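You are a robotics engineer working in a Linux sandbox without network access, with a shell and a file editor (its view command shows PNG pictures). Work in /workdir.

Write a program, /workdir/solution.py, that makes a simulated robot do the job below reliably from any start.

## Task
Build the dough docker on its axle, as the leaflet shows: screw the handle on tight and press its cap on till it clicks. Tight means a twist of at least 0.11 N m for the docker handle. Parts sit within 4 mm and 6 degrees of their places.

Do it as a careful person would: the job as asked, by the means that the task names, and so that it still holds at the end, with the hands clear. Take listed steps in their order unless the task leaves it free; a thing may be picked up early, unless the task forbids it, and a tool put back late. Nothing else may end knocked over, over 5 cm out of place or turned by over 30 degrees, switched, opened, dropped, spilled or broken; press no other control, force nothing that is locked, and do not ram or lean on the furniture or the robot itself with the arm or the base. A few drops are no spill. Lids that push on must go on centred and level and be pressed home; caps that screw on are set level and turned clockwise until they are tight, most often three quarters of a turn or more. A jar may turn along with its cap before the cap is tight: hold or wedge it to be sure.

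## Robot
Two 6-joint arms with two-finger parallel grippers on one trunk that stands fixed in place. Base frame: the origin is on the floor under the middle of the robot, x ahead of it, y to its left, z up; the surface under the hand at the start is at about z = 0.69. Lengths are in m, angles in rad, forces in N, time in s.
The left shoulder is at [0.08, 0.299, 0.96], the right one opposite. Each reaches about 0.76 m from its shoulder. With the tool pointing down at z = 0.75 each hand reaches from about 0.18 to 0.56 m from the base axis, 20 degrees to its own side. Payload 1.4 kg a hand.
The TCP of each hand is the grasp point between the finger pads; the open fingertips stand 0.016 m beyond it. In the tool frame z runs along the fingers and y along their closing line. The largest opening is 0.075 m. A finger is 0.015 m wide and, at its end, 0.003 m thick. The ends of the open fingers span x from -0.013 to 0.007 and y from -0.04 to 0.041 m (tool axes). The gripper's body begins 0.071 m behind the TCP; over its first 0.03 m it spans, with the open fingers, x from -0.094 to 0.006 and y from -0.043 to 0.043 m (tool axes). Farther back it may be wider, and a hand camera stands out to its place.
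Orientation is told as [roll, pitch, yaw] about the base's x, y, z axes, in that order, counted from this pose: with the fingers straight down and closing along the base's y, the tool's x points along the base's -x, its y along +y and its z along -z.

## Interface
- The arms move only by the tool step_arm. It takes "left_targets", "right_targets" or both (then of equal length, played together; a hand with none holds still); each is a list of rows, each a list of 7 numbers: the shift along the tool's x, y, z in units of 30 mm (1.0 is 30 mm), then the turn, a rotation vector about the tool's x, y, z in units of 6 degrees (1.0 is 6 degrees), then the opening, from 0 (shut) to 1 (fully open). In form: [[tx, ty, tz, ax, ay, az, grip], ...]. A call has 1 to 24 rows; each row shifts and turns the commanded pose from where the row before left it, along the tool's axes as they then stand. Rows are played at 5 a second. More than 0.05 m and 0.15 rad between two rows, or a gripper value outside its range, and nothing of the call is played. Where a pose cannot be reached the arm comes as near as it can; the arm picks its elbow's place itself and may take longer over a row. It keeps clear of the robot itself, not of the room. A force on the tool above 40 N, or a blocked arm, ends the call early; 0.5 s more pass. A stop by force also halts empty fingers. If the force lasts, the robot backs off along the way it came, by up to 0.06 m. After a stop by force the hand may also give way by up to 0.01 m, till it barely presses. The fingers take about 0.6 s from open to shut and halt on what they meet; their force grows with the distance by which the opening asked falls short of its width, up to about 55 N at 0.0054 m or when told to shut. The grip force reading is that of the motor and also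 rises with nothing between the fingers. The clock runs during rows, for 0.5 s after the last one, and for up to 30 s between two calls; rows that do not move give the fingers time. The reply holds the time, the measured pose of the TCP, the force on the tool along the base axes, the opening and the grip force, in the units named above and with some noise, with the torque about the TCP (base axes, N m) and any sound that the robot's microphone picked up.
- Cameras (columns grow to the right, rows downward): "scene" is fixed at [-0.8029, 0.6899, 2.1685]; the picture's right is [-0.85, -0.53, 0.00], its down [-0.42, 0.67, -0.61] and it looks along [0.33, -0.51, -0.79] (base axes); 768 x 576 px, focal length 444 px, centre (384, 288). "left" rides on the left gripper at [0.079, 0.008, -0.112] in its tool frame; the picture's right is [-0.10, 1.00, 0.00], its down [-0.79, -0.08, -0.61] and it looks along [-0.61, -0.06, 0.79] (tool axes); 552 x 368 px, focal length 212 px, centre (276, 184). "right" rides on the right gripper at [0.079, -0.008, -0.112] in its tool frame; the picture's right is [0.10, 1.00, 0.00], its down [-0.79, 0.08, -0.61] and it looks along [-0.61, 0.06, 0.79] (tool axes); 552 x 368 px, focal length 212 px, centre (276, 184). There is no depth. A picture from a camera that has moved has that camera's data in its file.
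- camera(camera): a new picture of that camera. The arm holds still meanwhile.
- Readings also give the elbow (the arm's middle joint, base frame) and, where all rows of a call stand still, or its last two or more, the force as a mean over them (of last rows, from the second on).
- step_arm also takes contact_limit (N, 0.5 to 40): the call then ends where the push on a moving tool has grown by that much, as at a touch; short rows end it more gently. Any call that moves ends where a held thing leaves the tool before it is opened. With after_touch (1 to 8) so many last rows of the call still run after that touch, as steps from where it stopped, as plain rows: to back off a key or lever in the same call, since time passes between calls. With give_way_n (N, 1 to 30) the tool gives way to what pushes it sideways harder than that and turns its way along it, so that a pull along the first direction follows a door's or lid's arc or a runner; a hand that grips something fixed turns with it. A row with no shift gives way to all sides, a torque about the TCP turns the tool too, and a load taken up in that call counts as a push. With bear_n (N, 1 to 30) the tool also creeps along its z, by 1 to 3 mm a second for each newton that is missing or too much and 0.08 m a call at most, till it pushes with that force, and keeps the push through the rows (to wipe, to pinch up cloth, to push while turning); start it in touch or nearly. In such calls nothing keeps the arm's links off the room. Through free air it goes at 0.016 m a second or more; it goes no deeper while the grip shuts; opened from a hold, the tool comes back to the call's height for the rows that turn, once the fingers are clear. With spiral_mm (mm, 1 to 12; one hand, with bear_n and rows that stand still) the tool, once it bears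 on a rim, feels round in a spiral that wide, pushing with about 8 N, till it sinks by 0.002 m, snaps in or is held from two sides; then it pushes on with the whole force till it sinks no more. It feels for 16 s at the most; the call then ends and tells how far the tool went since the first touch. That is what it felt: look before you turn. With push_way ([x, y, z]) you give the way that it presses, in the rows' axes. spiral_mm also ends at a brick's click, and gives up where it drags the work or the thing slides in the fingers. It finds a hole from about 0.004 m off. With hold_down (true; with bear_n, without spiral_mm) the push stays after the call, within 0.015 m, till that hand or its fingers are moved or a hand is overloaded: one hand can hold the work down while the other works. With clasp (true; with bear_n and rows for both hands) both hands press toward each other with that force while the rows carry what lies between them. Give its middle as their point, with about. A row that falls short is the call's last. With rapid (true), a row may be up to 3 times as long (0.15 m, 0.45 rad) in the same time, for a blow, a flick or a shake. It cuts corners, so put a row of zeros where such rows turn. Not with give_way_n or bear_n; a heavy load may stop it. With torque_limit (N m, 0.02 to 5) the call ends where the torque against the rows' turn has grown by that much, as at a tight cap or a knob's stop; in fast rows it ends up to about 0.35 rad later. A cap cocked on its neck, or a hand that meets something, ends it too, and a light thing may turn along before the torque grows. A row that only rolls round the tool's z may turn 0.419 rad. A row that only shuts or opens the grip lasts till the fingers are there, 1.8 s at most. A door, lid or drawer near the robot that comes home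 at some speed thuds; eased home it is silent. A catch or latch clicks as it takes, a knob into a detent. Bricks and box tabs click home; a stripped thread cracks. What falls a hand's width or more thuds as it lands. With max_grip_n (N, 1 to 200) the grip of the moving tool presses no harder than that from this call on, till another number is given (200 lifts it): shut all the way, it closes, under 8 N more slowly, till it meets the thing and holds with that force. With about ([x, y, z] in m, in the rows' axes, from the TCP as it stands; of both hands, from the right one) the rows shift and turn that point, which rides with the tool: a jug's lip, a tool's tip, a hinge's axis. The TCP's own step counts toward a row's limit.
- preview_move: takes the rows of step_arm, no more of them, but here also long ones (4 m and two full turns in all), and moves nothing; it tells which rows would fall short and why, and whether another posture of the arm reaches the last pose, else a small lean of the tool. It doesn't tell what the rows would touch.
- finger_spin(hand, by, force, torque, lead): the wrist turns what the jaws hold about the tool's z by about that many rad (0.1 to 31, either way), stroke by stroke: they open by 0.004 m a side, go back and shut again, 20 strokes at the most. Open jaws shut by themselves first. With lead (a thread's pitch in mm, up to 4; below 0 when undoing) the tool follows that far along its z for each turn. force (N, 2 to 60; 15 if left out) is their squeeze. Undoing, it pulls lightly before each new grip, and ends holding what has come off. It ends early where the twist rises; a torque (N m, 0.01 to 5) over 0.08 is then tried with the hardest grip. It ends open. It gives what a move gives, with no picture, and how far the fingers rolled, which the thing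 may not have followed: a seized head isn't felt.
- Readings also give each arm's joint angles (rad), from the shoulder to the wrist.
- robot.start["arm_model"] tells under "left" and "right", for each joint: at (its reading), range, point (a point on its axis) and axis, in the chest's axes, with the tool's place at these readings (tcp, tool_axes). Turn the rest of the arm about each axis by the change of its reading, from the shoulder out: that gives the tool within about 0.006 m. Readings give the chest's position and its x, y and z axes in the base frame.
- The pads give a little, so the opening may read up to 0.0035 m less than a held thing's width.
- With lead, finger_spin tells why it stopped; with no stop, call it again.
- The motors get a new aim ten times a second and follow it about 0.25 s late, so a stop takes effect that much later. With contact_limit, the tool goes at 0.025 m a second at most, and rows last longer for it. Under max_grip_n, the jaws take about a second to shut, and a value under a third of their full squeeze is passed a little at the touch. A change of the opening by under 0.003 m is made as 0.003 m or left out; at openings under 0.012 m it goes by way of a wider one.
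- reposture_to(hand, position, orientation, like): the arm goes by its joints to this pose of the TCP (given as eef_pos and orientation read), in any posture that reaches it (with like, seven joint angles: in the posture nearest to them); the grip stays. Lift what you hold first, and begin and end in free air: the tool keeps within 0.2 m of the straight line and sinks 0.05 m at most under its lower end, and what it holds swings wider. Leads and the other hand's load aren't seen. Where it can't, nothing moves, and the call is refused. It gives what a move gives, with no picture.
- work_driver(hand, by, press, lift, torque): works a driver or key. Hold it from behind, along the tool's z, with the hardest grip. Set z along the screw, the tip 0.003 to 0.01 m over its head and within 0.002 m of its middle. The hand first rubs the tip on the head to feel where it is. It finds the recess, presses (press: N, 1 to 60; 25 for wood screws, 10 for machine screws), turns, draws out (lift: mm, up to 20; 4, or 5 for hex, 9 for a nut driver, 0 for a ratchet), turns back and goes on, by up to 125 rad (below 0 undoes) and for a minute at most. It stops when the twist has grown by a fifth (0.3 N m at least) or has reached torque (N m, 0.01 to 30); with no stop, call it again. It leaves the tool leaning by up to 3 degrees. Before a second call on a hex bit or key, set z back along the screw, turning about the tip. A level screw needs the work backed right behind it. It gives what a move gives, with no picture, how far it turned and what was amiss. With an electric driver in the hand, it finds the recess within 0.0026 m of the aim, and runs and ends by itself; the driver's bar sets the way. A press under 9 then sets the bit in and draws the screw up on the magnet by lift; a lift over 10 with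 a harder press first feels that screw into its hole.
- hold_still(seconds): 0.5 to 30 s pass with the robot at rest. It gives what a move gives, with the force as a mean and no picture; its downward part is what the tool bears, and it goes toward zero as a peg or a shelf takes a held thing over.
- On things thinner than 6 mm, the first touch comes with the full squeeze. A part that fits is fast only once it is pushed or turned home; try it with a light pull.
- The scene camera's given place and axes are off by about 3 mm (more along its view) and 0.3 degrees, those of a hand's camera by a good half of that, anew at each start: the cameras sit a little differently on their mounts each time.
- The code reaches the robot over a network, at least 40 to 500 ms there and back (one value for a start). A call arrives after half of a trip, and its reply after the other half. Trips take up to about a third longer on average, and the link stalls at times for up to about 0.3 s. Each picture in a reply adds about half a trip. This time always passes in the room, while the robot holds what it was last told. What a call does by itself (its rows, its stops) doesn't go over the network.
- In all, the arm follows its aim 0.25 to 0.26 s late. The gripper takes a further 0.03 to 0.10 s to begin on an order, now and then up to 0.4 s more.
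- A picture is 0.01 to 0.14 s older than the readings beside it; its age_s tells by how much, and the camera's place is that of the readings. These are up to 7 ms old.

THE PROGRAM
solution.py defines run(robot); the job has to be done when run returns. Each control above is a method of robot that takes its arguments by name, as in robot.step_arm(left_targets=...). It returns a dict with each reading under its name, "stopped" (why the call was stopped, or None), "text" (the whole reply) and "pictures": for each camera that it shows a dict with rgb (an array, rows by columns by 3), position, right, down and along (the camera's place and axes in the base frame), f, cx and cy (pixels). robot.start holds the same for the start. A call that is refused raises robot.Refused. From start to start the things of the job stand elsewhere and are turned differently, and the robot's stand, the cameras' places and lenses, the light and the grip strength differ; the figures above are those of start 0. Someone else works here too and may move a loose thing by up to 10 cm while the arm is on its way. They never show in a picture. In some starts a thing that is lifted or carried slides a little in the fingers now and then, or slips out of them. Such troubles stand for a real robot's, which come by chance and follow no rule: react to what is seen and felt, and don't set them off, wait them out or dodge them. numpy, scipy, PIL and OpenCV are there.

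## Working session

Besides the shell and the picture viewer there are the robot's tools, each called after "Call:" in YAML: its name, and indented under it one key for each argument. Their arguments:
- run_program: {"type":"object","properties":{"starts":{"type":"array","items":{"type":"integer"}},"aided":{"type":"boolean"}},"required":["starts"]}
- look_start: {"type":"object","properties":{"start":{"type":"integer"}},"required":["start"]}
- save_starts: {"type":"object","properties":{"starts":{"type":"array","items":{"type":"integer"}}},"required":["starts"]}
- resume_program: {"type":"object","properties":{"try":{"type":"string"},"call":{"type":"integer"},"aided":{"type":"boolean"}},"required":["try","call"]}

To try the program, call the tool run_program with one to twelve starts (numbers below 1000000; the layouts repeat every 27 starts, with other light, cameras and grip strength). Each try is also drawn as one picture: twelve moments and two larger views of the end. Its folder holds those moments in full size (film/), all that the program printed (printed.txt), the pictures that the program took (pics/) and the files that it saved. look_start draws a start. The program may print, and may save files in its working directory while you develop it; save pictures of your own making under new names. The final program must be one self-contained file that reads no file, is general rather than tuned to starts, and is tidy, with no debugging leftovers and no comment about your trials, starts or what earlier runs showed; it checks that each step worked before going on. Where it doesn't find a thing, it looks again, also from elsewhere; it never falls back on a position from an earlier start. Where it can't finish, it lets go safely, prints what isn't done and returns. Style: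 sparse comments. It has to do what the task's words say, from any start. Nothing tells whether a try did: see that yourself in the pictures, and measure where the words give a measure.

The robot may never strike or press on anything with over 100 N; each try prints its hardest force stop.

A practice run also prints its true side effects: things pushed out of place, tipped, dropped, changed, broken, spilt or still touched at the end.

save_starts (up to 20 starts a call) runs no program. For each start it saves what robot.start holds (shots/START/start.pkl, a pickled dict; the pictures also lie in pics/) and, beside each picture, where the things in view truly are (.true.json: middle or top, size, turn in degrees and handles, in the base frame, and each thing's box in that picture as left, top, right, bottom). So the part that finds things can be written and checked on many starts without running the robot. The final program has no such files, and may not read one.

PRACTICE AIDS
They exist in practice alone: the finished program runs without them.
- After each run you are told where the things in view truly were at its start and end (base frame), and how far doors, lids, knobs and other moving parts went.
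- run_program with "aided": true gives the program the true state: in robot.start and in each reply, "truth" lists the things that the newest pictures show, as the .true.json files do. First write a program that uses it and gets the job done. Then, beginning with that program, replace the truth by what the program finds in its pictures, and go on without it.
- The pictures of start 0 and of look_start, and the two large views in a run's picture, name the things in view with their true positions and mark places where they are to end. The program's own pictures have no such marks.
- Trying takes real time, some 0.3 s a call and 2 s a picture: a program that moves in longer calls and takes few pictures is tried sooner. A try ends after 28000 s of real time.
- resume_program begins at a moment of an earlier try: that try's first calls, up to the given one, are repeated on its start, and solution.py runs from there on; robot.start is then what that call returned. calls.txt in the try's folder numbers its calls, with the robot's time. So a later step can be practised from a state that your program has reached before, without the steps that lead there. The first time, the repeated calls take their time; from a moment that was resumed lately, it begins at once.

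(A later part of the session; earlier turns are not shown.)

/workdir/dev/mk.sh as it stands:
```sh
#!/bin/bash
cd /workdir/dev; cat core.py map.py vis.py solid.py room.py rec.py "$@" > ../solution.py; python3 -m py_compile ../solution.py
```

View /tmp/v133.png

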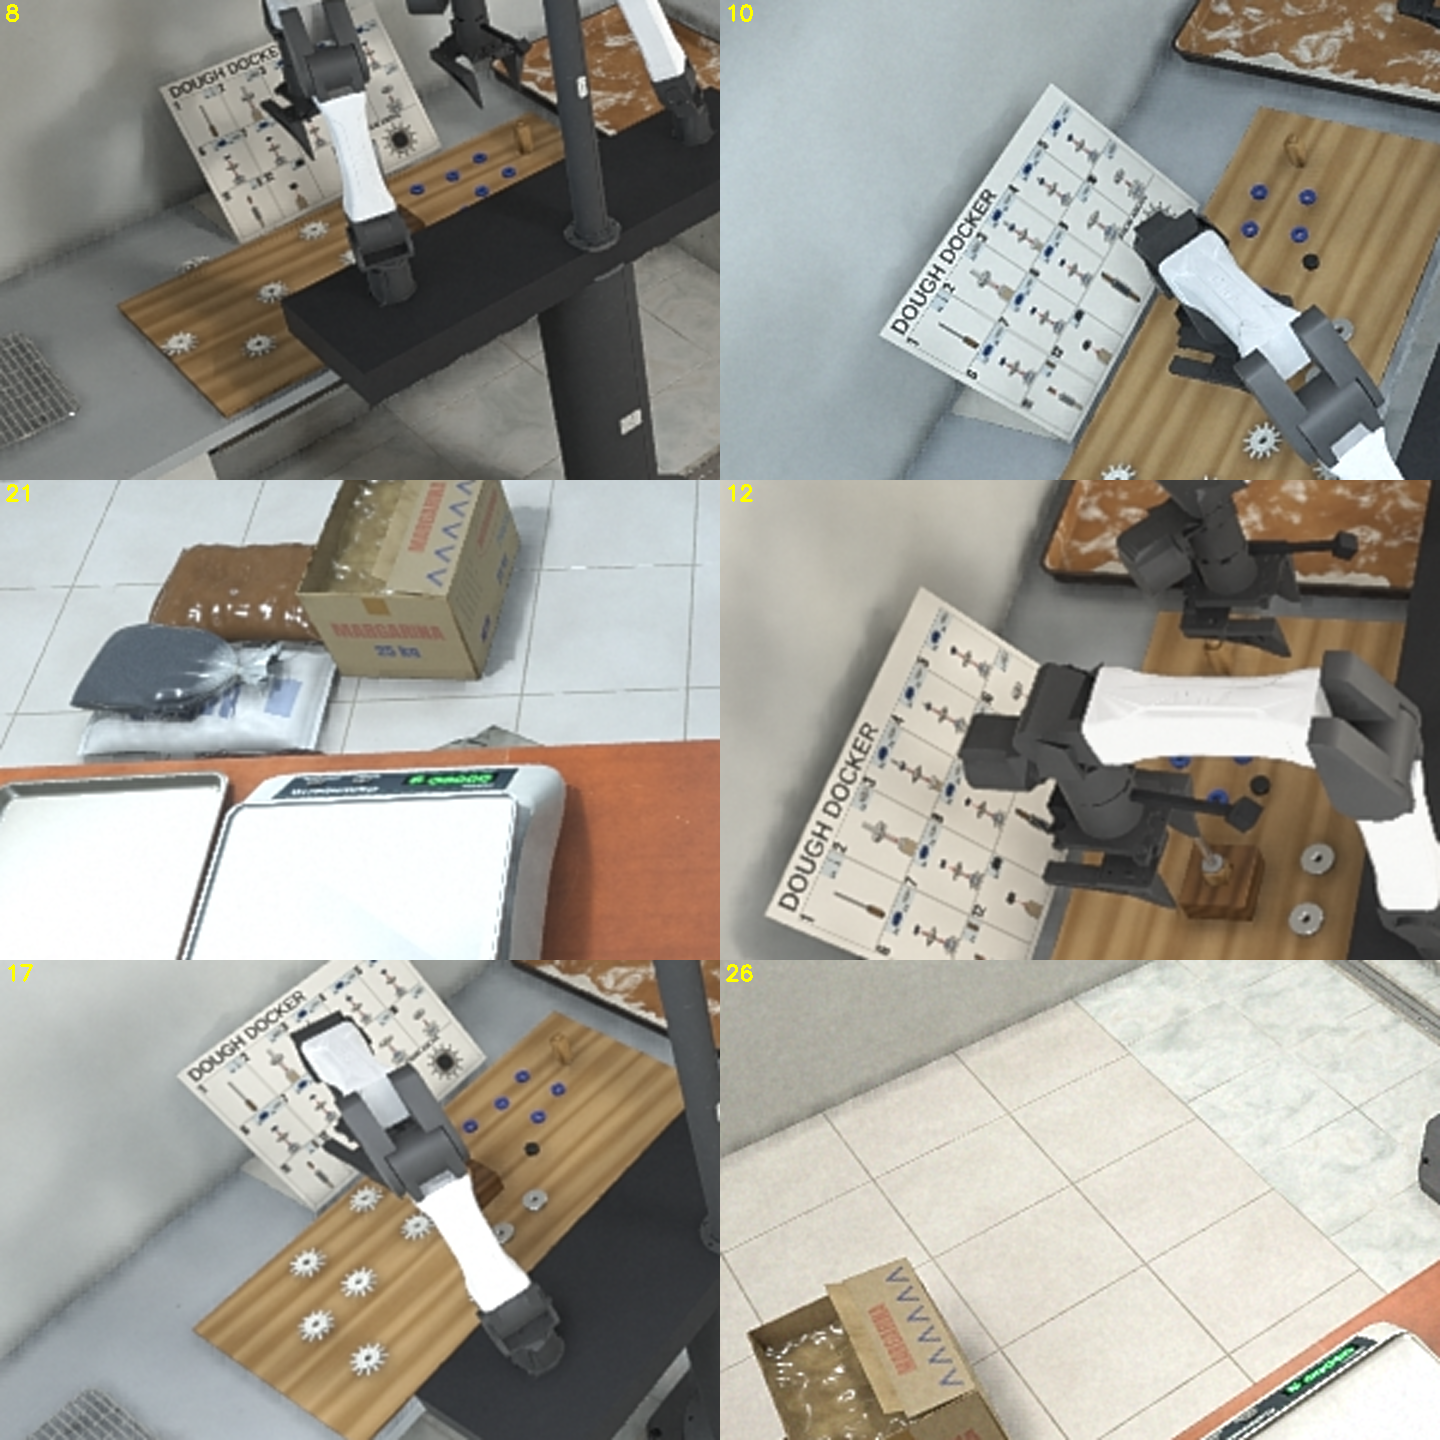

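View /tmp/v134.png

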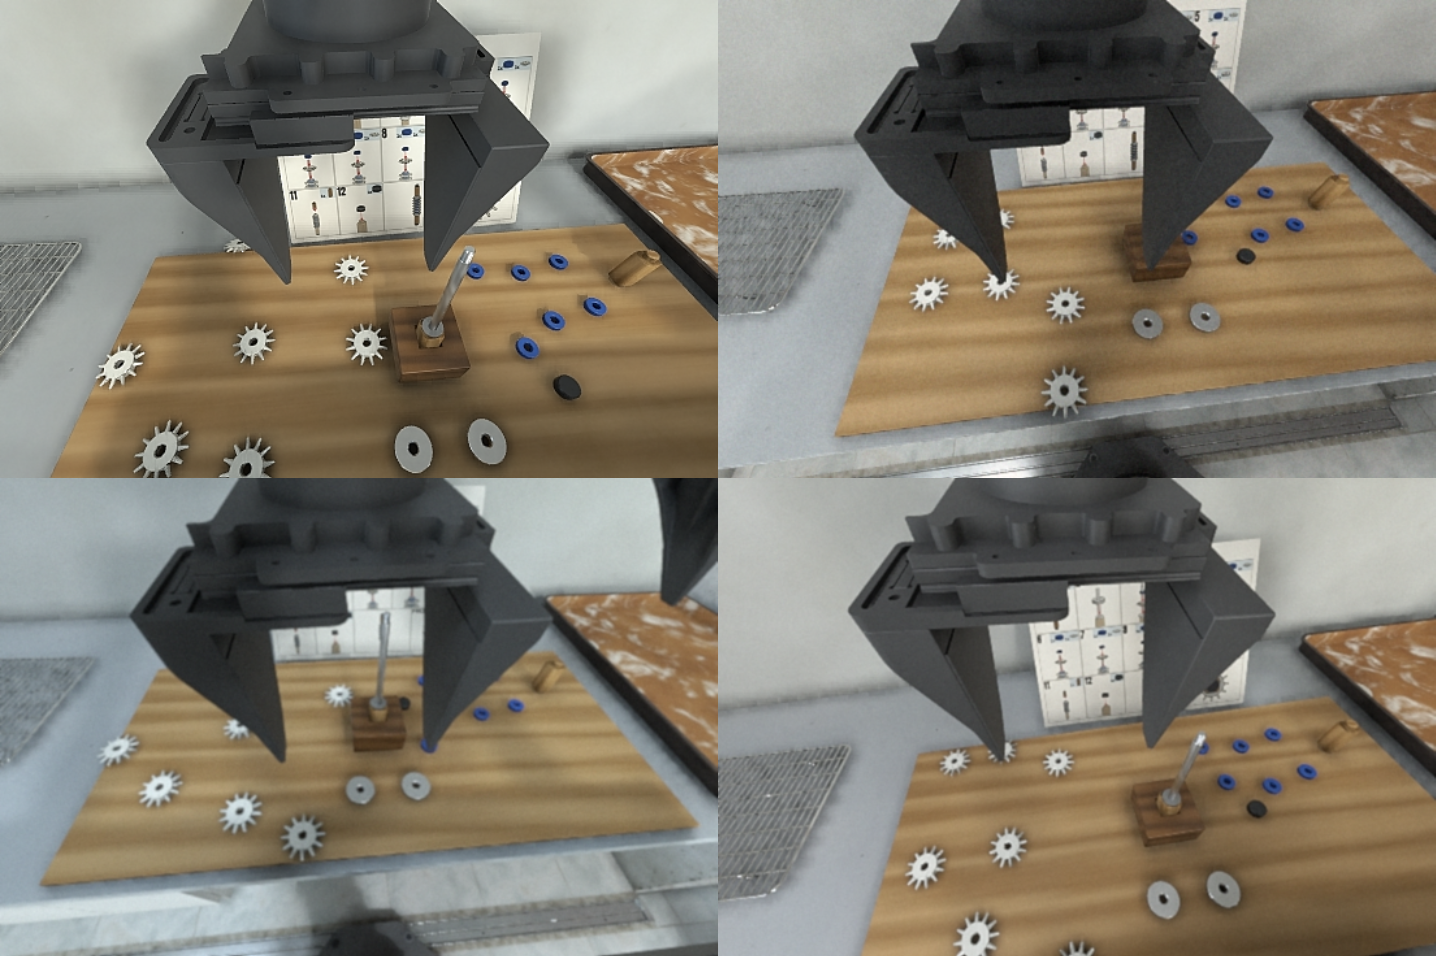

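```bash
cd /workdir/dev; ./mk.sh job.py
```

```text
(no output)
```

Call:
run_program:
  starts: [29,31,32,33,34,36,38,40,41,42,43,45]
  aided: true

```text
start 29: the program ran to its end; ended at 2131 s after 1044 calls; force stops 0; side effects: none; picture: runs/021_start29/film.png
truly, at the start (base frame, m): end flange middle [0.354, 0.075, 0.706], turned -90.0 degrees; pin wheel middle [0.399, 0.238, 0.706], turned -7.0 degrees; spacer ring middle [0.569, -0.07, 0.706], turned -56.0 degrees; pin wheel middle [0.572, 0.115, 0.706], turned -24.0 degrees; spacer ring middle [0.559, -0.14, 0.706], turned -22.0 degrees; pin wheel middle [0.376, 0.319, 0.706], turned -63.0 degrees; spacer ring middle [0.574, -0.21, 0.706], turned 12.0 degrees; pin wheel middle [0.552, 0.406, 0.706], turned -74.0 degrees; spacer ring middle [0.516, -0.061, 0.706], turned 167.0 degrees; pin wheel middle [0.484, 0.265, 0.706], turned 63.0 degrees; spacer ring middle [0.479, -0.15, 0.706], turned 80.0 degrees; pin wheel middle [0.449, 0.423, 0.706], turned 23.0 degrees; spacer ring middle [0.494, -0.22, 0.706], turned 114.0 degrees; pin wheel middle [0.283, 0.163, 0.706], turned -143.0 degrees; end flange middle [0.354, -0.005, 0.706], turned 148.0 degrees; docker handle middle [0.534, -0.285, 0.737], turned -90.0 degrees
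truly, at the end (base frame, m): end flange middle [0.459, 0.04, 0.779], turned -99.0 degrees; pin wheel middle [0.459, 0.04, 0.805], turned -31.0 degrees; pin wheel middle [0.459, 0.04, 0.788], turned -61.0 degrees; pin wheel middle [0.459, 0.04, 0.856], turned -119.0 degrees; pin wheel middle [0.459, 0.04, 0.872], turned -120.0 degrees; pin wheel middle [0.459, 0.041, 0.839], turned 30.0 degrees; pin wheel middle [0.459, 0.041, 0.889], turned -27.0 degrees; pin wheel middle [0.459, 0.04, 0.822], turned -125.0 degrees; end flange middle [0.459, 0.041, 0.898], turned 153.0 degrees; docker handle middle [0.459, 0.04, 0.942], turned 14.0 degrees; handle cap middle [0.459, 0.04, 0.975], turned -175.0 degrees

start 31: the program ran to its end; ended at 2318 s after 963 calls; force stops 0; side effects: none; picture: runs/021_start31/film.png
truly, at the start (base frame, m): end flange middle [0.354, 0.025, 0.706], turned -90.0 degrees; pin wheel middle [0.376, 0.34, 0.706], turned -77.0 degrees; spacer ring middle [0.569, -0.12, 0.706], turned -56.0 degrees; pin wheel middle [0.644, 0.349, 0.706], turned -43.0 degrees; spacer ring middle [0.559, -0.19, 0.706], turned -22.0 degrees; pin wheel middle [0.368, 0.256, 0.706], turned -155.0 degrees; spacer ring middle [0.574, -0.26, 0.706], turned 12.0 degrees; pin wheel middle [0.293, 0.057, 0.706], turned 93.0 degrees; spacer ring middle [0.461, -0.132, 0.706], turned 150.0 degrees; pin wheel middle [0.484, 0.215, 0.706], turned 63.0 degrees; spacer ring middle [0.479, -0.2, 0.706], turned 80.0 degrees; pin wheel middle [0.322, 0.154, 0.706], turned 64.0 degrees; spacer ring middle [0.494, -0.27, 0.706], turned 114.0 degrees; pin wheel middle [0.574, 0.068, 0.706], turned 17.0 degrees; end flange middle [0.354, -0.055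, 0.706], turned 148.0 degrees; docker handle middle [0.534, -0.335, 0.737], turned -90.0 degrees
truly, at the end (base frame, m): end flange middle [0.459, -0.009, 0.898], turned -106.0 degrees; pin wheel middle [0.459, -0.01, 0.872], turned -122.0 degrees; pin wheel middle [0.459, -0.009, 0.889], turned -82.0 degrees; pin wheel middle [0.458, -0.01, 0.855], turned -177.0 degrees; spacer ring middle [0.459, -0.01, 0.881], turned 36.0 degrees; pin wheel middle [0.459, -0.01, 0.805], turned 85.0 degrees; pin wheel middle [0.459, -0.01, 0.839], turned 32.0 degrees; pin wheel middle [0.459, -0.01, 0.822], turned 54.0 degrees; spacer ring middle [0.459, -0.01, 0.864], turned -164.0 degrees; pin wheel middle [0.459, -0.01, 0.788], turned 12.0 degrees; end flange middle [0.459, -0.01, 0.779], turned 155.0 degrees; docker handle middle [0.459, -0.01, 0.942], turned 7.0 degrees; handle cap middle [0.459, -0.01, 0.975], turned -5.0 degrees

start 32: the program ran to its end; ended at 1558 s after 730 calls; force stops 0; side effects: none; picture: runs/021_start32/film.png
truly, at the start (base frame, m): end flange middle [0.304, 0.175, 0.706], turned -90.0 degrees; pin wheel middle [0.564, 0.284, 0.706], turned 18.0 degrees; spacer ring middle [0.519, 0.03, 0.706], turned -56.0 degrees; pin wheel middle [0.553, 0.4, 0.706], turned -122.0 degrees; spacer ring middle [0.509, -0.04, 0.706], turned -22.0 degrees; pin wheel middle [0.406, 0.462, 0.706], turned -53.0 degrees; spacer ring middle [0.524, -0.11, 0.706], turned 12.0 degrees; pin wheel middle [0.424, 0.236, 0.706], turned 5.0 degrees; spacer ring middle [0.373, 0.028, 0.706], turned 30.0 degrees; pin wheel middle [0.356, 0.367, 0.706], turned -155.0 degrees; spacer ring middle [0.429, -0.05, 0.706], turned 80.0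 degrees; pin wheel middle [0.463, 0.552, 0.706], turned -168.0 degrees; spacer ring middle [0.444, -0.12, 0.706], turned 114.0 degrees; pin wheel middle [0.316, 0.253, 0.706], turned 74.0 degrees; end flange middle [0.304, 0.095, 0.706], turned 148.0 degrees; docker handle middle [0.484, -0.185, 0.737], turned -90.0 degrees
truly, at the end (base frame, m): end flange middle [0.409, 0.14, 0.779], turned -90.0 degrees; pin wheel middle [0.41, 0.14, 0.822], turned -33.0 degrees; pin wheel middle [0.409, 0.14, 0.856], turned -172.0 degrees; pin wheel middle [0.409, 0.14, 0.872], turned -126.0 degrees; spacer ring middle [0.409, 0.14, 0.881], turned 31.0 degrees; pin wheel middle [0.409, 0.14, 0.788], turned 23.0 degrees; pin wheel middle [0.409, 0.14, 0.839], turned 115.0 degrees; pin wheel middle [0.409, 0.14, 0.889], turned 115.0 degrees; pin wheel middle [0.409, 0.14, 0.805], turned 95.0 degrees; end flange middle [0.409, 0.14, 0.898], turned 149.0 degrees; docker handle middle [0.409, 0.14, 0.942], turned 18.0 degrees; handle cap middle [0.476, 0.165, 0.708], turned 39.0 degrees; docker axle middle [0.409, 0.14, 0.81], turned -93.0 degrees; long wooden board middle [0.409, 0.14, 0.718], turned -90.0 degrees; docker leaflet middle [0.722, 0.118, 0.823], turned -90.0 degrees; floured tray middle [0.515, -0.529, 0.707], turned -88.0 degrees

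start 33: the program ran to its end; ended at 1286 s after 588 calls; force stops 0; side effects: dd wheel1 is still touched; picture: runs/021_start33/film.png
truly, at the start (base frame, m): end flange middle [0.404, 0.175, 0.706], turned -90.0 degrees; pin wheel middle [0.677, 0.458, 0.706], turned -37.0 degrees; spacer ring middle [0.619, 0.03, 0.706], turned -56.0 degrees; pin wheel middle [0.548, 0.226, 0.706], turned -91.0 degrees; spacer ring middle [0.609, -0.04, 0.706], turned -22.0 degrees; pin wheel middle [0.452, 0.536, 0.706], turned 98.0 degrees; spacer ring middle [0.624, -0.11, 0.706], turned 12.0 degrees; pin wheel middle [0.424, 0.423, 0.706], turned 99.0 degrees; spacer ring middle [0.482, 0.021, 0.706], turned -30.0 degrees; pin wheel middle [0.534, 0.365, 0.706], turned 63.0 degrees; spacer ring middle [0.529, -0.05, 0.706], turned 80.0 degrees; pin wheel middle [0.555, 0.457, 0.706], turned 76.0 degrees; spacer ring middle [0.544, -0.12, 0.706], turned 114.0 degrees; pin wheel middle [0.464, 0.276, 0.706], turned -114.0 degrees; end flange middle [0.404, 0.095, 0.706], turned 148.0 degrees; docker handle middle [0.584, -0.185, 0.737], turned -90.0 degrees
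truly, at the end (base frame, m): pin wheel middle [0.725, 0.47, 0.698], turned -30.0 degrees; pin wheel middle [0.51, 0.14, 0.788], turned -44.0 degrees; pin wheel middle [0.452, 0.536, 0.706], turned 98.0 degrees; spacer ring middle [0.624, -0.11, 0.706], turned 12.0 degrees; pin wheel middle [0.51, 0.14, 0.839], turned 30.0 degrees; pin wheel middle [0.51, 0.14, 0.822], turned 1.0 degrees; pin wheel middle [0.51, 0.14, 0.856], turned 0.0 degrees; spacer ring middle [0.509, 0.14, 0.864], turned -176.0 degrees; pin wheel middle [0.51, 0.14, 0.805], turned -159.0 degrees; end flange middle [0.404, 0.095, 0.706], turned 148.0 degrees; docker handle middle [0.584, -0.185, 0.737], turned -90.0 degrees; handle cap middle [0.437, 0.027, 0.708], turned -179.0 degrees; docker leaflet middle [0.816, 0.129, 0.823], turned -90.0 degrees; long wooden board middle [0.509, 0.14, 0.718], turned -90.0 degrees; docker axle middle [0.51, 0.14, 0.81], turned -90.0 degrees

start 34: the program ran to its end; ended at 2295 s after 989 calls; force stops 0; side effects: docker board is still touched; picture: runs/021_start34/film.png
truly, at the start (base frame, m): end flange middle [0.354, 0.075, 0.706], turned -90.0 degrees; pin wheel middle [0.573, 0.093, 0.706], turned 40.0 degrees; spacer ring middle [0.569, -0.07, 0.706], turned -56.0 degrees; pin wheel middle [0.455, 0.143, 0.706], turned -145.0 degrees; spacer ring middle [0.559, -0.14, 0.706], turned -22.0 degrees; pin wheel middle [0.364, 0.193, 0.706], turned -3.0 degrees; spacer ring middle [0.574, -0.21, 0.706], turned 12.0 degrees; pin wheel middle [0.56, 0.377, 0.706], turned 159.0 degrees; spacer ring middle [0.538, -0.02, 0.706], turned 17.0 degrees; pin wheel middle [0.478, 0.233, 0.706], turned -24.0 degrees; spacer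 ring middle [0.479, -0.15, 0.706], turned 80.0 degrees; pin wheel middle [0.326, 0.288, 0.706], turned 90.0 degrees; spacer ring middle [0.494, -0.22, 0.706], turned 114.0 degrees; pin wheel middle [0.425, 0.381, 0.706], turned 108.0 degrees; end flange middle [0.354, -0.005, 0.706], turned 148.0 degrees; docker handle middle [0.534, -0.285, 0.737], turned -90.0 degrees
truly, at the end (base frame, m): end flange middle [0.459, 0.039, 0.779], turned -101.0 degrees; pin wheel middle [0.46, 0.04, 0.805], turned 31.0 degrees; spacer ring middle [0.459, 0.04, 0.814], turned -39.0 degrees; pin wheel middle [0.459, 0.04, 0.788], turned -150.0 degrees; pin wheel middle [0.459, 0.04, 0.822], turned -32.0 degrees; spacer ring middle [0.459, 0.04, 0.797], turned 38.0 degrees; handle cap middle [0.487, -0.055, 0.708], turned 135.0 degrees; long wooden board middle [0.459, 0.04, 0.718], turned -90.0 degrees; docker axle middle [0.459, 0.04, 0.81], turned -93.0 degrees; docker leaflet middle [0.771, 0.058, 0.823], turned -90.0 degrees

start 36: the program ran to its end; ended at 1770 s after 830 calls; force stops 0; side effects: none; picture: runs/021_start36/film.png
truly, at the start (base frame, m): end flange middle [0.304, 0.175, 0.706], turned -90.0 degrees; pin wheel middle [0.552, 0.224, 0.706], turned -109.0 degrees; spacer ring middle [0.519, 0.03, 0.706], turned -56.0 degrees; pin wheel middle [0.592, 0.435, 0.706], turned 177.0 degrees; spacer ring middle [0.509, -0.04, 0.706], turned -22.0 degrees; pin wheel middle [0.548, 0.533, 0.706], turned -32.0 degrees; spacer ring middle [0.524, -0.11, 0.706], turned 12.0 degrees; pin wheel middle [0.339, 0.259, 0.706], turned -1.0 degrees; spacer ring middle [0.489, 0.09, 0.706], turned -138.0 degrees; pin wheel middle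 [0.436, 0.344, 0.706], turned -114.0 degrees; spacer ring middle [0.429, -0.05, 0.706], turned 80.0 degrees; pin wheel middle [0.554, 0.303, 0.706], turned 86.0 degrees; spacer ring middle [0.444, -0.12, 0.706], turned 114.0 degrees; pin wheel middle [0.295, 0.337, 0.706], turned 158.0 degrees; end flange middle [0.304, 0.095, 0.706], turned 148.0 degrees; docker handle middle [0.484, -0.185, 0.737], turned -90.0 degrees
truly, at the end (base frame, m): end flange middle [0.409, 0.14, 0.779], turned -90.0 degrees; pin wheel middle [0.409, 0.14, 0.805], turned -154.0 degrees; pin wheel middle [0.409, 0.14, 0.872], turned 118.0 degrees; pin wheel middle [0.409, 0.14, 0.889], turned -93.0 degrees; pin wheel middle [0.409, 0.14, 0.788], turned -29.0 degrees; pin wheel middle [0.409, 0.14, 0.822], turned -177.0 degrees; pin wheel middle [0.409, 0.14, 0.839], turned 31.0 degrees; pin wheel middle [0.409, 0.14, 0.856], turned 60.0 degrees; end flange middle [0.409, 0.14, 0.898], turned 138.0 degrees; docker handle middle [0.409, 0.14, 0.942], turned 19.0 degrees; handle cap middle [0.409, 0.14, 0.975], turned 144.0 degrees; floured tray middle [0.512, -0.535, 0.707], turned -89.0 degrees; docker axle middle [0.409, 0.14, 0.81], turned -91.0 degrees

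start 38: the program ran to its end; ended at 1976 s after 883 calls; force stops 0; side effects: docker board is still touched; picture: runs/021_start38/film.png
truly, at the start (base frame, m): end flange middle [0.304, 0.175, 0.706], turned -90.0 degrees; pin wheel middle [0.573, 0.215, 0.706], turned -91.0 degrees; spacer ring middle [0.519, 0.03, 0.706], turned -56.0 degrees; pin wheel middle [0.593, 0.503, 0.706], turned -37.0 degrees; spacer ring middle [0.509, -0.04, 0.706], turned -22.0 degrees; pin wheel middle [0.496, 0.515, 0.706], turned -29.0 degrees; spacer ring middle [0.524, -0.11, 0.706], turned 12.0 degrees; pin wheel middle [0.383, 0.461, 0.706], turned 172.0 degrees; spacer ring middle [0.429, 0.001, 0.706], turned -174.0 degrees; pin wheel middle [0.455, 0.36, 0.706], turned -114.0 degrees; spacer ring middle [0.429, -0.05, 0.706], turned 80.0 degrees; pin wheel middle [0.312, 0.349, 0.706], turned -97.0 degrees; spacer ring middle [0.444, -0.12, 0.706], turned 114.0 degrees; pin wheel middle [0.446, 0.214, 0.706], turned -138.0 degrees; end flange middle [0.304, 0.095, 0.706], turned 148.0 degrees; docker handle middle [0.484, -0.185, 0.737], turned -90.0 degrees
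truly, at the end (base frame, m): end flange middle [0.409, 0.14, 0.779], turned -94.0 degrees; pin wheel middle [0.409, 0.14, 0.805], turned -125.0 degrees; spacer ring middle [0.41, 0.14, 0.814], turned -87.0 degrees; spacer ring middle [0.409, 0.14, 0.797], turned 174.0 degrees; pin wheel middle [0.409, 0.14, 0.822], turned 178.0 degrees; spacer ring middle [0.409, 0.14, 0.83], turned 76.0 degrees; pin wheel middle [0.409, 0.14, 0.839], turned 176.0 degrees; pin wheel middle [0.41, 0.14, 0.788], turned -102.0 degrees; handle cap middle [0.459, 0.059, 0.708], turned 114.0 degrees; long wooden board middle [0.409, 0.14, 0.718], turned -90.0 degrees; docker axle middle [0.409, 0.14, 0.81], turned -93.0 degrees; docker leaflet middle [0.72, 0.132, 0.823], turned -91.0 degrees; floured tray middle [0.516, -0.521, 0.707], turned -89.0 degrees

start 40: the program ran to its end; ended at 1793 s after 844 calls; force stops 0; side effects: none; picture: runs/021_start40/film.png
truly, at the start (base frame, m): end flange middle [0.404, 0.125, 0.706], turned -90.0 degrees; pin wheel middle [0.532, 0.206, 0.706], turned 124.0 degrees; spacer ring middle [0.619, -0.02, 0.706], turned -56.0 degrees; pin wheel middle [0.624, 0.473, 0.706], turned 89.0 degrees; spacer ring middle [0.609, -0.09, 0.706], turned -22.0 degrees; pin wheel middle [0.429, 0.209, 0.706], turned 79.0 degrees; spacer ring middle [0.624, -0.16, 0.706], turned 12.0 degrees; pin wheel middle [0.34, 0.202, 0.706], turned -85.0 degrees; spacer ring middle [0.488, 0.006, 0.706], turned 31.0 degrees; pin wheel middle [0.528, 0.327, 0.706], turned 63.0 degrees; spacer ring middle [0.529, -0.1, 0.706], turned 80.0 degrees; pin wheel middle [0.506, 0.458, 0.706], turned -22.0 degrees; spacer ring middle [0.544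, -0.17, 0.706], turned 114.0 degrees; pin wheel middle [0.432, 0.341, 0.706], turned -31.0 degrees; end flange middle [0.404, 0.045, 0.706], turned 148.0 degrees; docker handle middle [0.584, -0.235, 0.737], turned -90.0 degrees
truly, at the end (base frame, m): end flange middle [0.509, 0.09, 0.779], turned -108.0 degrees; pin wheel middle [0.509, 0.09, 0.788], turned 84.0 degrees; pin wheel middle [0.509, 0.09, 0.889], turned 26.0 degrees; pin wheel middle [0.509, 0.09, 0.805], turned 63.0 degrees; spacer ring middle [0.509, 0.09, 0.881], turned 102.0 degrees; pin wheel middle [0.509, 0.09, 0.822], turned -118.0 degrees; pin wheel middle [0.509, 0.09, 0.839], turned 4.0 degrees; pin wheel middle [0.509, 0.09, 0.872], turned -78.0 degrees; pin wheel middle [0.509, 0.09, 0.856], turned -84.0 degrees; end flange middle [0.509, 0.09, 0.898], turned 138.0 degrees; docker handle middle [0.509, 0.09, 0.942], turned 20.0 degrees; handle cap middle [0.509, 0.09, 0.975], turned -15.0 degrees

start 41: the program ran to its end; ended at 2359 s after 1046 calls; force stops 0; side effects: none; picture: runs/021_start41/film.png
truly, at the start (base frame, m): end flange middle [0.354, 0.075, 0.706], turned -90.0 degrees; pin wheel middle [0.592, 0.155, 0.706], turned 102.0 degrees; spacer ring middle [0.569, -0.07, 0.706], turned -56.0 degrees; pin wheel middle [0.363, 0.262, 0.706], turned 12.0 degrees; spacer ring middle [0.559, -0.14, 0.706], turned -22.0 degrees; pin wheel middle [0.536, 0.375, 0.706], turned 44.0 degrees; spacer ring middle [0.574, -0.21, 0.706], turned 12.0 degrees; pin wheel middle [0.446, 0.17, 0.706], turned 104.0 degrees; spacer ring middle [0.469, -0.097, 0.706], turned 41.0 degrees; pin wheel middle [0.484, 0.265, 0.706], turned 63.0 degrees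; spacer ring middle [0.479, -0.15, 0.706], turned 80.0 degrees; pin wheel middle [0.564, 0.243, 0.706], turned -88.0 degrees; spacer ring middle [0.494, -0.22, 0.706], turned 114.0 degrees; pin wheel middle [0.361, 0.158, 0.706], turned -108.0 degrees; end flange middle [0.354, -0.005, 0.706], turned 148.0 degrees; docker handle middle [0.534, -0.285, 0.737], turned -90.0 degrees
truly, at the end (base frame, m): end flange middle [0.459, 0.04, 0.779], turned -109.0 degrees; pin wheel middle [0.459, 0.04, 0.822], turned 49.0 degrees; pin wheel middle [0.459, 0.04, 0.872], turned -42.0 degrees; pin wheel middle [0.459, 0.04, 0.889], turned -27.0 degrees; pin wheel middle [0.459, 0.04, 0.788], turned 91.0 degrees; pin wheel middle [0.459, 0.04, 0.839], turned 17.0 degrees; pin wheel middle [0.459, 0.04, 0.856], turned -135.0 degrees; pin wheel middle [0.459, 0.04, 0.805], turned -140.0 degrees; end flange middle [0.459, 0.04, 0.898], turned 137.0 degrees; docker handle middle [0.459, 0.04, 0.942], turned 12.0 degrees; handle cap middle [0.459, 0.04, 0.975], turned -16.0 degrees

start 42: the program ran to its end; ended at 2054 s after 952 calls; force stops 0; side effects: none; picture: runs/021_start42/film.png
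truly, at the start (base frame, m): end flange middle [0.354, 0.125, 0.706], turned -90.0 degrees; pin wheel middle [0.636, 0.397, 0.706], turned 9.0 degrees; spacer ring middle [0.569, -0.02, 0.706], turned -56.0 degrees; pin wheel middle [0.351, 0.243, 0.706], turned 111.0 degrees; spacer ring middle [0.559, -0.09, 0.706], turned -22.0 degrees; pin wheel middle [0.38, 0.384, 0.706], turned -99.0 degrees; spacer ring middle [0.574, -0.16, 0.706], turned 12.0 degrees; pin wheel middle [0.593, 0.175, 0.706], turned 106.0 degrees; spacer ring middle [0.525, 0.028, 0.706], turned 57.0 degrees; pin wheel middle [0.47, 0.28, 0.706], turned 93.0 degrees; spacer ring middle [0.479, -0.1, 0.706], turned 80.0 degrees; pin wheel middle [0.588, 0.302, 0.706], turned 161.0 degrees; spacer ring middle [0.494, -0.17, 0.706], turned 114.0 degrees; pin wheel middle [0.474, 0.497, 0.706], turned 144.0 degrees; end flange middle [0.354, 0.045, 0.706], turned 148.0 degrees; docker handle middle [0.534, -0.235, 0.737], turned -90.0 degrees
truly, at the end (base frame, m): end flange middle [0.459, 0.09, 0.779], turned -112.0 degrees; pin wheel middle [0.459, 0.09, 0.872], turned -33.0 degrees; pin wheel middle [0.458, 0.09, 0.805], turned 105.0 degrees; pin wheel middle [0.459, 0.09, 0.856], turned -151.0 degrees; pin wheel middle [0.459, 0.089, 0.788], turned 59.0 degrees; pin wheel middle [0.458, 0.09, 0.822], turned 51.0 degrees; pin wheel middle [0.459, 0.09, 0.839], turned 116.0 degrees; pin wheel middle [0.459, 0.09, 0.889], turned 60.0 degrees; end flange middle [0.459, 0.09, 0.898], turned 141.0 degrees; docker handle middle [0.459, 0.089, 0.942], turned 18.0 degrees; handle cap middle [0.459, 0.089, 0.975], turned -164.0 degrees

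start 43: the program ran to its end; ended at 1807 s after 799 calls; force stops 0; side effects: none; picture: runs/021_start43/film.png
truly, at the start (base frame, m): end flange middle [0.354, 0.125, 0.706], turned -90.0 degrees; pin wheel middle [0.604, 0.265, 0.706], turned -44.0 degrees; spacer ring middle [0.569, -0.02, 0.706], turned -56.0 degrees; pin wheel middle [0.572, 0.371, 0.706], turned -99.0 degrees; spacer ring middle [0.559, -0.09, 0.706], turned -22.0 degrees; pin wheel middle [0.642, 0.455, 0.706], turned -68.0 degrees; spacer ring middle [0.574, -0.16, 0.706], turned 12.0 degrees; pin wheel middle [0.424, 0.192, 0.706], turned 73.0 degrees; spacer ring middle [0.451, 0.016, 0.706], turned -29.0 degrees; pin wheel middle [0.484, 0.315, 0.706], turned 63.0 degrees; spacer ring middle [0.479, -0.1, 0.706], turned 80.0 degrees; pin wheel middle [0.344, 0.376, 0.706], turned -168.0 degrees; spacer ring middle [0.494, -0.17, 0.706], turned 114.0 degrees; pin wheel middle [0.376, 0.289, 0.706], turned 113.0 degrees; end flange middle [0.354, 0.045, 0.706], turned 148.0 degrees; docker handle middle [0.534, -0.235, 0.737], turned -90.0 degrees
truly, at the end (base frame, m): end flange middle [0.459, 0.09, 0.779], turned -104.0 degrees; pin wheel middle [0.459, 0.09, 0.822], turned -86.0 degrees; pin wheel middle [0.459, 0.09, 0.856], turned -145.0 degrees; pin wheel middle [0.459, 0.09, 0.889], turned -123.0 degrees; pin wheel middle [0.459, 0.09, 0.788], turned 59.0 degrees; pin wheel middle [0.459, 0.09, 0.805], turned 26.0 degrees; pin wheel middle [0.459, 0.09, 0.872], turned 120.0 degrees; pin wheel middle [0.459, 0.09, 0.839], turned 56.0 degrees; end flange middle [0.459, 0.09, 0.898], turned 12.0 degrees; docker handle middle [0.459, 0.09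, 0.942], turned 19.0 degrees; handle cap middle [0.459, 0.09, 0.975], turned -108.0 degrees

start 45: the program ran to its end; ended at 1692 s after 822 calls; force stops 0; side effects: none; picture: runs/021_start45/film.png
truly, at the start (base frame, m): end flange middle [0.304, 0.175, 0.706], turned -90.0 degrees; pin wheel middle [0.592, 0.445, 0.706], turned 94.0 degrees; spacer ring middle [0.519, 0.03, 0.706], turned -56.0 degrees; pin wheel middle [0.524, 0.273, 0.706], turned 173.0 degrees; spacer ring middle [0.509, -0.04, 0.706], turned -22.0 degrees; pin wheel middle [0.431, 0.496, 0.706], turned 75.0 degrees; spacer ring middle [0.524, -0.11, 0.706], turned 12.0 degrees; pin wheel middle [0.345, 0.269, 0.706], turned 26.0 degrees; spacer ring middle [0.443, 0.057, 0.706], turned 52.0 degrees; pin wheel middle [0.434, 0.365, 0.706], turned 63.0 degrees; spacer ring middle [0.429, -0.05, 0.706], turned 80.0 degrees; pin wheel middle [0.346, 0.469, 0.706], turned 114.0 degrees; spacer ring middle [0.444, -0.12, 0.706], turned 114.0 degrees; pin wheel middle [0.341, 0.375, 0.706], turned -106.0 degrees; end flange middle [0.304, 0.095, 0.706], turned 148.0 degrees; docker handle middle [0.484, -0.185, 0.737], turned -90.0 degrees
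truly, at the end (base frame, m): end flange middle [0.409, 0.14, 0.779], turned -95.0 degrees; pin wheel middle [0.409, 0.14, 0.872], turned 25.0 degrees; spacer ring middle [0.409, 0.14, 0.814], turned -92.0 degrees; pin wheel middle [0.409, 0.14, 0.805], turned 112.0 degrees; pin wheel middle [0.409, 0.14, 0.889], turned -6.0 degrees; pin wheel middle [0.41, 0.14, 0.788], turned -1.0 degrees; spacer ring middle [0.41, 0.14, 0.797], turned -73.0 degrees; pin wheel middle [0.409, 0.14, 0.822], turned -2.0 degrees; spacer ring middle [0.409, 0.14, 0.83], turned 70.0 degrees; pin wheel middle [0.409, 0.14, 0.856], turned 24.0 degrees; pin wheel middle [0.409, 0.14, 0.839], turned 159.0 degrees; end flange middle [0.409, 0.14, 0.898], turned 133.0 degrees; docker handle middle [0.409, 0.14, 0.942], turned 17.0 degrees; handle cap middle [0.501, 0.136, 0.708], turned -22.0 degrees; docker axle middle [0.409, 0.14, 0.81], turned -93.0 degrees; long wooden board middle [0.409, 0.14, 0.718], turned -90.0 degrees
```

```bash
cd /workdir/runs; for s in 29 31 32 33 34 36 38 40 41 42 43 45; do echo "== $s"; grep -E "TROUBLE|DROPPED|Trace|STOP" 021_start$s/notes.txt | cut -c1-150 | uniq -c -f1 | head -16; cat 021_start$s/printed.txt | head -3 | cut -c1-100; done
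```

```text
== 29
      2 [123] TROUBLE the spacer is not where it was
      2 [965] STOP step_arm stopped in row 5 (left hand): the torque grew by the amount asked; the commanded pose is now the measured one
      1 [975] TROUBLE the cap is not where it was
                                                                                                    
== 31
      1 [46] TROUBLE the flange is not where it was
      1 [297] STOP step_arm stopped in row 10 (right hand): the held thing left the tool; the commanded pose is now the measured one
      1 [297] TROUBLE the spacer slipped out of the fingers
      2 [907] STOP step_arm stopped in row 6 (left hand): the torque grew by the amount asked; the commanded pose is now the measured one
      1 [923] TROUBLE the cap is not where it was
                                                                                                    
== 32
      1 [282] TROUBLE the wheel is not where it was
      1 [649] STOP step_arm stopped in row 9 (left hand): the torque grew by the amount asked; the commanded pose is now the measured one
      1 [722] STOP step_arm stopped in row 6 (left hand): the torque grew by the amount asked; the commanded pose is now the measured one
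      1 [726] STOP step_arm stopped in row 5 (left hand): the torque grew by the amount asked; the commanded pose is now the measured one
      8 [730] TROUBLE a cap cannot be reached
Not done: a cap cannot be reached.
                                                                                                    
== 33
      1 [139] TROUBLE the spacer is not where it was
      1 [581] STOP step_arm stopped in row 8 (left hand): the arm was blocked; the commanded pose is now the measured one
      1 [581] TROUBLE the hand was stopped
      1 [582] STOP step_arm stopped in row 4 (left hand): the arm was blocked; the commanded pose is now the measured one
      1 [582] TROUBLE the arm was stopped
      1 [583] STOP step_arm stopped in row 1 (left hand): the arm was blocked; the commanded pose is now the measured one
      1 [583] TROUBLE the hand was stopped
      1 [584] STOP step_arm stopped in row 1 (left hand): the arm was blocked; the commanded pose is now the measured one
      1 [584] TROUBLE the hand was stopped
      1 [585] STOP step_arm stopped in row 1 (left hand): the arm was blocked; the commanded pose is now the measured one
      1 [585] TROUBLE the hand was stopped
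      1 [586] STOP step_arm stopped in row 1 (left hand): the arm was blocked; the commanded pose is now the measured one
      1 [586] TROUBLE the hand was stopped
      1 [587] STOP step_arm stopped in row 1 (left hand): the arm was blocked; the commanded pose is now the measured one
      1 [587] TROUBLE the hand was stopped
      1 [588] STOP step_arm stopped in row 1 (left hand): the arm was blocked; the commanded pose is now the measured one
Not done: the hand was stopped.
                                                                                                    
== 34
      1 [823] STOP step_arm stopped in row 5 (left hand): the torque grew by the amount asked; the commanded pose is now the measured one
      1 [827] STOP step_arm stopped in row 6 (left hand): the torque grew by the amount asked; the commanded pose is now the measured one
      8 [840] TROUBLE the cap is not where it was
Not done: the cap is not where it was.
                                                                                                    
== 36
      1 [94] TROUBLE the wheel is not where it was
      1 [786] STOP step_arm stopped in row 8 (left hand): the torque grew by the amount asked; the commanded pose is now the measured one
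      1 [790] STOP step_arm stopped in row 5 (left hand): the torque grew by the amount asked; the commanded pose is now the measured one
                                                                                                    
== 38
      1 [153] TROUBLE the wheel is not where it was
      1 [643] STOP step_arm stopped in row 5 (left hand): the torque grew by the amount asked; the commanded pose is now the measured one
      2 [719] STOP step_arm stopped in row 6 (left hand): the torque grew by the amount asked; the commanded pose is now the measured one
      1 [731] STOP step_arm stopped in row 5 (left hand): the torque grew by the amount asked; the commanded pose is now the measured one
      8 [756] TROUBLE the cap is not where it was
Not done: the cap is not where it was.
                                                                                                    
== 40
      2 [787] STOP step_arm stopped in row 5 (left hand): the torque grew by the amount asked; the commanded pose is now the measured one
      2 [800] TROUBLE the cap is not where it was
                                                                                                    
== 41
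      1 [159] TROUBLE the wheel is not where it was
      1 [887] STOP step_arm stopped in row 5 (left hand): the torque grew by the amount asked; the commanded pose is now the measured one
      2 [900] STOP step_arm stopped in row 6 (left hand): the torque grew by the amount asked; the commanded pose is now the measured one
      1 [923] STOP step_arm stopped in row 7 (left hand): the torque grew by the amount asked; the commanded pose is now the measured one
      1 [933] STOP step_arm stopped in row 6 (left hand): the torque grew by the amount asked; the commanded pose is now the measured one
      1 [937] STOP step_arm stopped in row 5 (left hand): the torque grew by the amount asked; the commanded pose is now the measured one
      1 [944] TROUBLE the cap is not where it was
                                                                                                    
== 42
      1 [43] TROUBLE the flange is not where it was
      1 [614] STOP step_arm stopped in row 12 (left hand): the held thing left the tool; the commanded pose is now the measured one
      1 [614] TROUBLE the wheel slipped out of the fingers
      2 [872] STOP step_arm stopped in row 6 (left hand): the torque grew by the amount asked; the commanded pose is now the measured one
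      1 [884] STOP step_arm stopped in row 5 (left hand): the torque grew by the amount asked; the commanded pose is now the measured one
                                                                                                    
== 43
      1 [162] TROUBLE the wheel is not where it was
      1 [600] STOP step_arm stopped in row 11 (left hand): the held thing left the tool; the commanded pose is now the measured one
      1 [600] TROUBLE the flange slipped out of the fingers
      1 [748] STOP step_arm stopped in row 7 (left hand): the torque grew by the amount asked; the commanded pose is now the measured one
      1 [752] STOP step_arm stopped in row 5 (left hand): the torque grew by the amount asked; the commanded pose is now the measured one
      1 [759] TROUBLE the cap is not where it was
                                                                                                    
== 45
      1 [293] STOP step_arm stopped in row 12 (left hand): the held thing left the tool; the commanded pose is now the measured one
      1 [293] TROUBLE the wheel slipped out of the fingers
      1 [441] TROUBLE the spacer is not where it was
      1 [777] STOP step_arm stopped in row 6 (left hand): the torque grew by the amount asked; the commanded pose is now the measured one
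      1 [785] STOP step_arm stopped in row 7 (left hand): the torque grew by the amount asked; the commanded pose is now the measured one
      1 [790] STOP step_arm stopped in row 5 (left hand): the torque grew by the amount asked; the commanded pose is now the measured one
      1 [804] TROUBLE the cap is not where it was
      1 [808] TROUBLE the arm was stopped
      1 [814] TROUBLE the cap is not where it was
      5 [818] TROUBLE the arm was stopped
Not done: the arm was stopped.
                                                                                                    
```

```bash
cd /workdir/runs; for s in 34 38; do echo "== $s"; grep -nE "cap" 021_start$s/notes.txt | cut -c1-190 | head -48; done
```

```text
== 34
12:[13]    new cap [ 0.4851 -0.0557  0.708 ] 0.588
42:[37] cap 9 [ 0.486  -0.0599  0.708 ] 0.0 TRUE ring d=[-52.  -39.9   2. ] yaw 17.0 tilt 0
698:[831] plan cap [ 0.4867 -0.0574  0.7078] 0.017 ('left', 0.4227, 0.55)
707:[840] TROUBLE the cap is not where it was
708:[842] search cap [ 0.4867 -0.0573  0.702 ]
710:[847]    new cap [ 0.4873 -0.0578  0.708 ] 0.5894
712:[847] plan cap [ 0.4873 -0.0578  0.708 ] 0.0168 ('left', 0.4228, 0.55)
717:[859] landed [ 0.1495 -0.7821  0.2405] tip 1.3 [-4.4  2.9  5.5] TRUE cap d=[-1.1 -1.7 -0. ] yaw 135.0 tilt 0
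721:[860] TROUBLE the cap is not where it was
722:[862] search cap [ 0.4872 -0.0578  0.702 ]
724:[867]    new cap [ 0.4872 -0.0578  0.708 ] 0.6023
726:[867] plan cap [ 0.4872 -0.0578  0.708 ] 0.017 ('left', 0.4227, 0.55)
731:[879] landed [ 1.2584 -0.7615  0.3488] tip 1.5 [-3.3  2.5  4.6] TRUE cap d=[-1.6 -2.3 -0. ] yaw 135.0 tilt 0
735:[880] TROUBLE the cap is not where it was
736:[882] search cap [ 0.4868 -0.0582  0.702 ]
738:[887]    new cap [ 0.487  -0.0575  0.708 ] 0.612
740:[887] plan cap [ 0.487  -0.0575  0.708 ] 0.0173 ('left', 0.4229, 0.55)
749:[902] TROUBLE the cap is not where it was
750:[904] search cap [ 0.4866 -0.0579  0.702 ]
753:[909] search cap [ 0.4866 -0.0579  0.702 ]
756:[911] search cap [ 0.588 -0.102  0.702]
759:[914] search cap [ 0.588 -0.102  0.702]
761:[916] search cap [ 0.358  -0.1004  0.702 ]
763:[919]    new cap [ 0.4862 -0.0571  0.708 ] 0.4934
765:[919] plan cap [ 0.4862 -0.0571  0.708 ] 0.0184 ('left', 0.4226, 0.55)
774:[931] TROUBLE the cap is not where it was
775:[933] search cap [ 0.4872 -0.0565  0.702 ]
777:[939]    new cap [ 0.4871 -0.0576  0.708 ] 0.6111
779:[939] plan cap [ 0.4871 -0.0576  0.708 ] 0.0172 ('left', 0.4228, 0.55)
788:[952] TROUBLE the cap is not where it was
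789:[954] search cap [ 0.4867 -0.0581  0.702 ]
791:[959]    new cap [ 0.486  -0.0564  0.708 ] 0.6032
793:[959] plan cap [ 0.486  -0.0564  0.708 ] 0.0192 ('left', 0.4232, 0.55)
802:[971] TROUBLE the cap is not where it was
803:[973] search cap [ 0.4864 -0.0555  0.702 ]
805:[978]    new cap [ 0.4861 -0.0563  0.708 ] 0.5779
807:[978] plan cap [ 0.4861 -0.0563  0.708 ] 0.0192 ('left', 0.4234, 0.55)
816:[989] TROUBLE the cap is not where it was
== 38
12:[10]    new cap [0.4659 0.0419 0.708 ] 0.4904
43:[36] cap 8 [0.4658 0.0567 0.708 ] 0.0 TRUE ring d=[-53.2  26.7   2. ] yaw -56.0 tilt 0
94:[78]    new cap [0.2316 0.0633 0.708 ] 0.6111
109:[101]    new cap [0.2044 0.1019 0.708 ] 0.6195
569:[735] plan cap [0.4631 0.0622 0.7076] 0.0223 ('left', 0.9069, 0.48)
574:[745] landed [ 2.4433 -6.5586 11.4922] tip 12.0 [-0.9  1.   6.6] TRUE cap d=[ 1.3  6.7 -3.4] yaw 110.0 tilt 14
580:[755] landed [ 0.4714  0.0193 -0.2962] tip 0.9 [-1.8  0.6  7.8] TRUE cap d=[ 0.5  8.5 -0.4] yaw 114.0 tilt 0
584:[756] TROUBLE the cap is not where it was
585:[758] plan cap [0.227  0.0653 0.708 ] 0.0185 ('left', -1.7529, 0.38)
588:[762] TROUBLE the cap is not where it was
589:[762] plan cap [0.2034 0.1047 0.708 ] 0.0216 ('right', 2.6702, 0.6)
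592:[767] TROUBLE the cap is not where it was
593:[767] search cap [0.2034 0.1047 0.702 ]
595:[769] search cap [0.2034 0.1047 0.702 ]
597:[774] search cap [0.3113 0.0035 0.702 ]
599:[777]    new cap [0.4651 0.0632 0.708 ] 0.5321
601:[777] plan cap [0.4651 0.0632 0.708 ] 0.0221 ('left', 0.911, 0.48)
606:[785] landed [ 0.4445 -8.307  10.5851] tip 11.7 [-2.2  1.   5.1] TRUE cap d=[-0.2  6.5 -0. ] yaw 114.0 tilt 0
612:[795] landed [ 0.9994 -7.9371 10.0262] tip 11.0 [-1.4  0.6  5. ] TRUE cap d=[-0.6  5.3 -0. ] yaw 114.0 tilt 0
618:[802] landed [-0.7424 -0.5319 -0.4466] tip 1.2 [-1.4  1.5  5.6] TRUE cap d=[-0.6  5.5 -0. ] yaw 114.0 tilt 0
622:[803] TROUBLE the cap is not where it was
623:[805] search cap [0.4627 0.0628 0.702 ]
625:[808] search cap [0.4627 0.0628 0.702 ]
627:[813]    new cap [0.4641 0.0647 0.708 ] 0.4748
629:[813] plan cap [0.4641 0.0647 0.708 ] 0.0207 ('left', 0.9128, 0.48)
640:[826] landed [ 0.0642 -7.105  10.7054] tip 11.7 [-1.7  1.4  5.2] TRUE cap d=[ 0.3  4.5 -0. ] yaw 114.0 tilt 0
644:[827] TROUBLE the cap is not where it was
645:[829] search cap [0.4623 0.0629 0.702 ]
646:[832]    new cap [0.4606 0.0649 0.708 ] 0.5853
648:[832] plan cap [0.4606 0.0649 0.708 ] 0.0189 ('left', 0.9093, 0.48)
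657:[840] TROUBLE the cap is not where it was
658:[842] search cap [0.461  0.0644 0.702 ]
660:[845] search cap [0.461  0.0644 0.702 ]
662:[850]    new cap [0.4607 0.0662 0.708 ] 0.4795
664:[850] plan cap [0.4607 0.0662 0.708 ] 0.018 ('left', 0.9118, 0.48)
673:[861] TROUBLE the cap is not where it was
674:[863] search cap [0.4602 0.0651 0.702 ]
676:[865]    new cap [0.4619 0.0683 0.708 ] 0.635
678:[865] plan cap [0.4619 0.0683 0.708 ] 0.0173 ('left', 0.917, 0.48)
689:[882] landed [ 0.0658  0.0269 -0.0315] tip 1.5 [-0.6 -0.2  5.5] TRUE cap d=[ 0.5  5.7 -0.1] yaw 114.0 tilt 0
693:[883] TROUBLE the cap is not where it was
```

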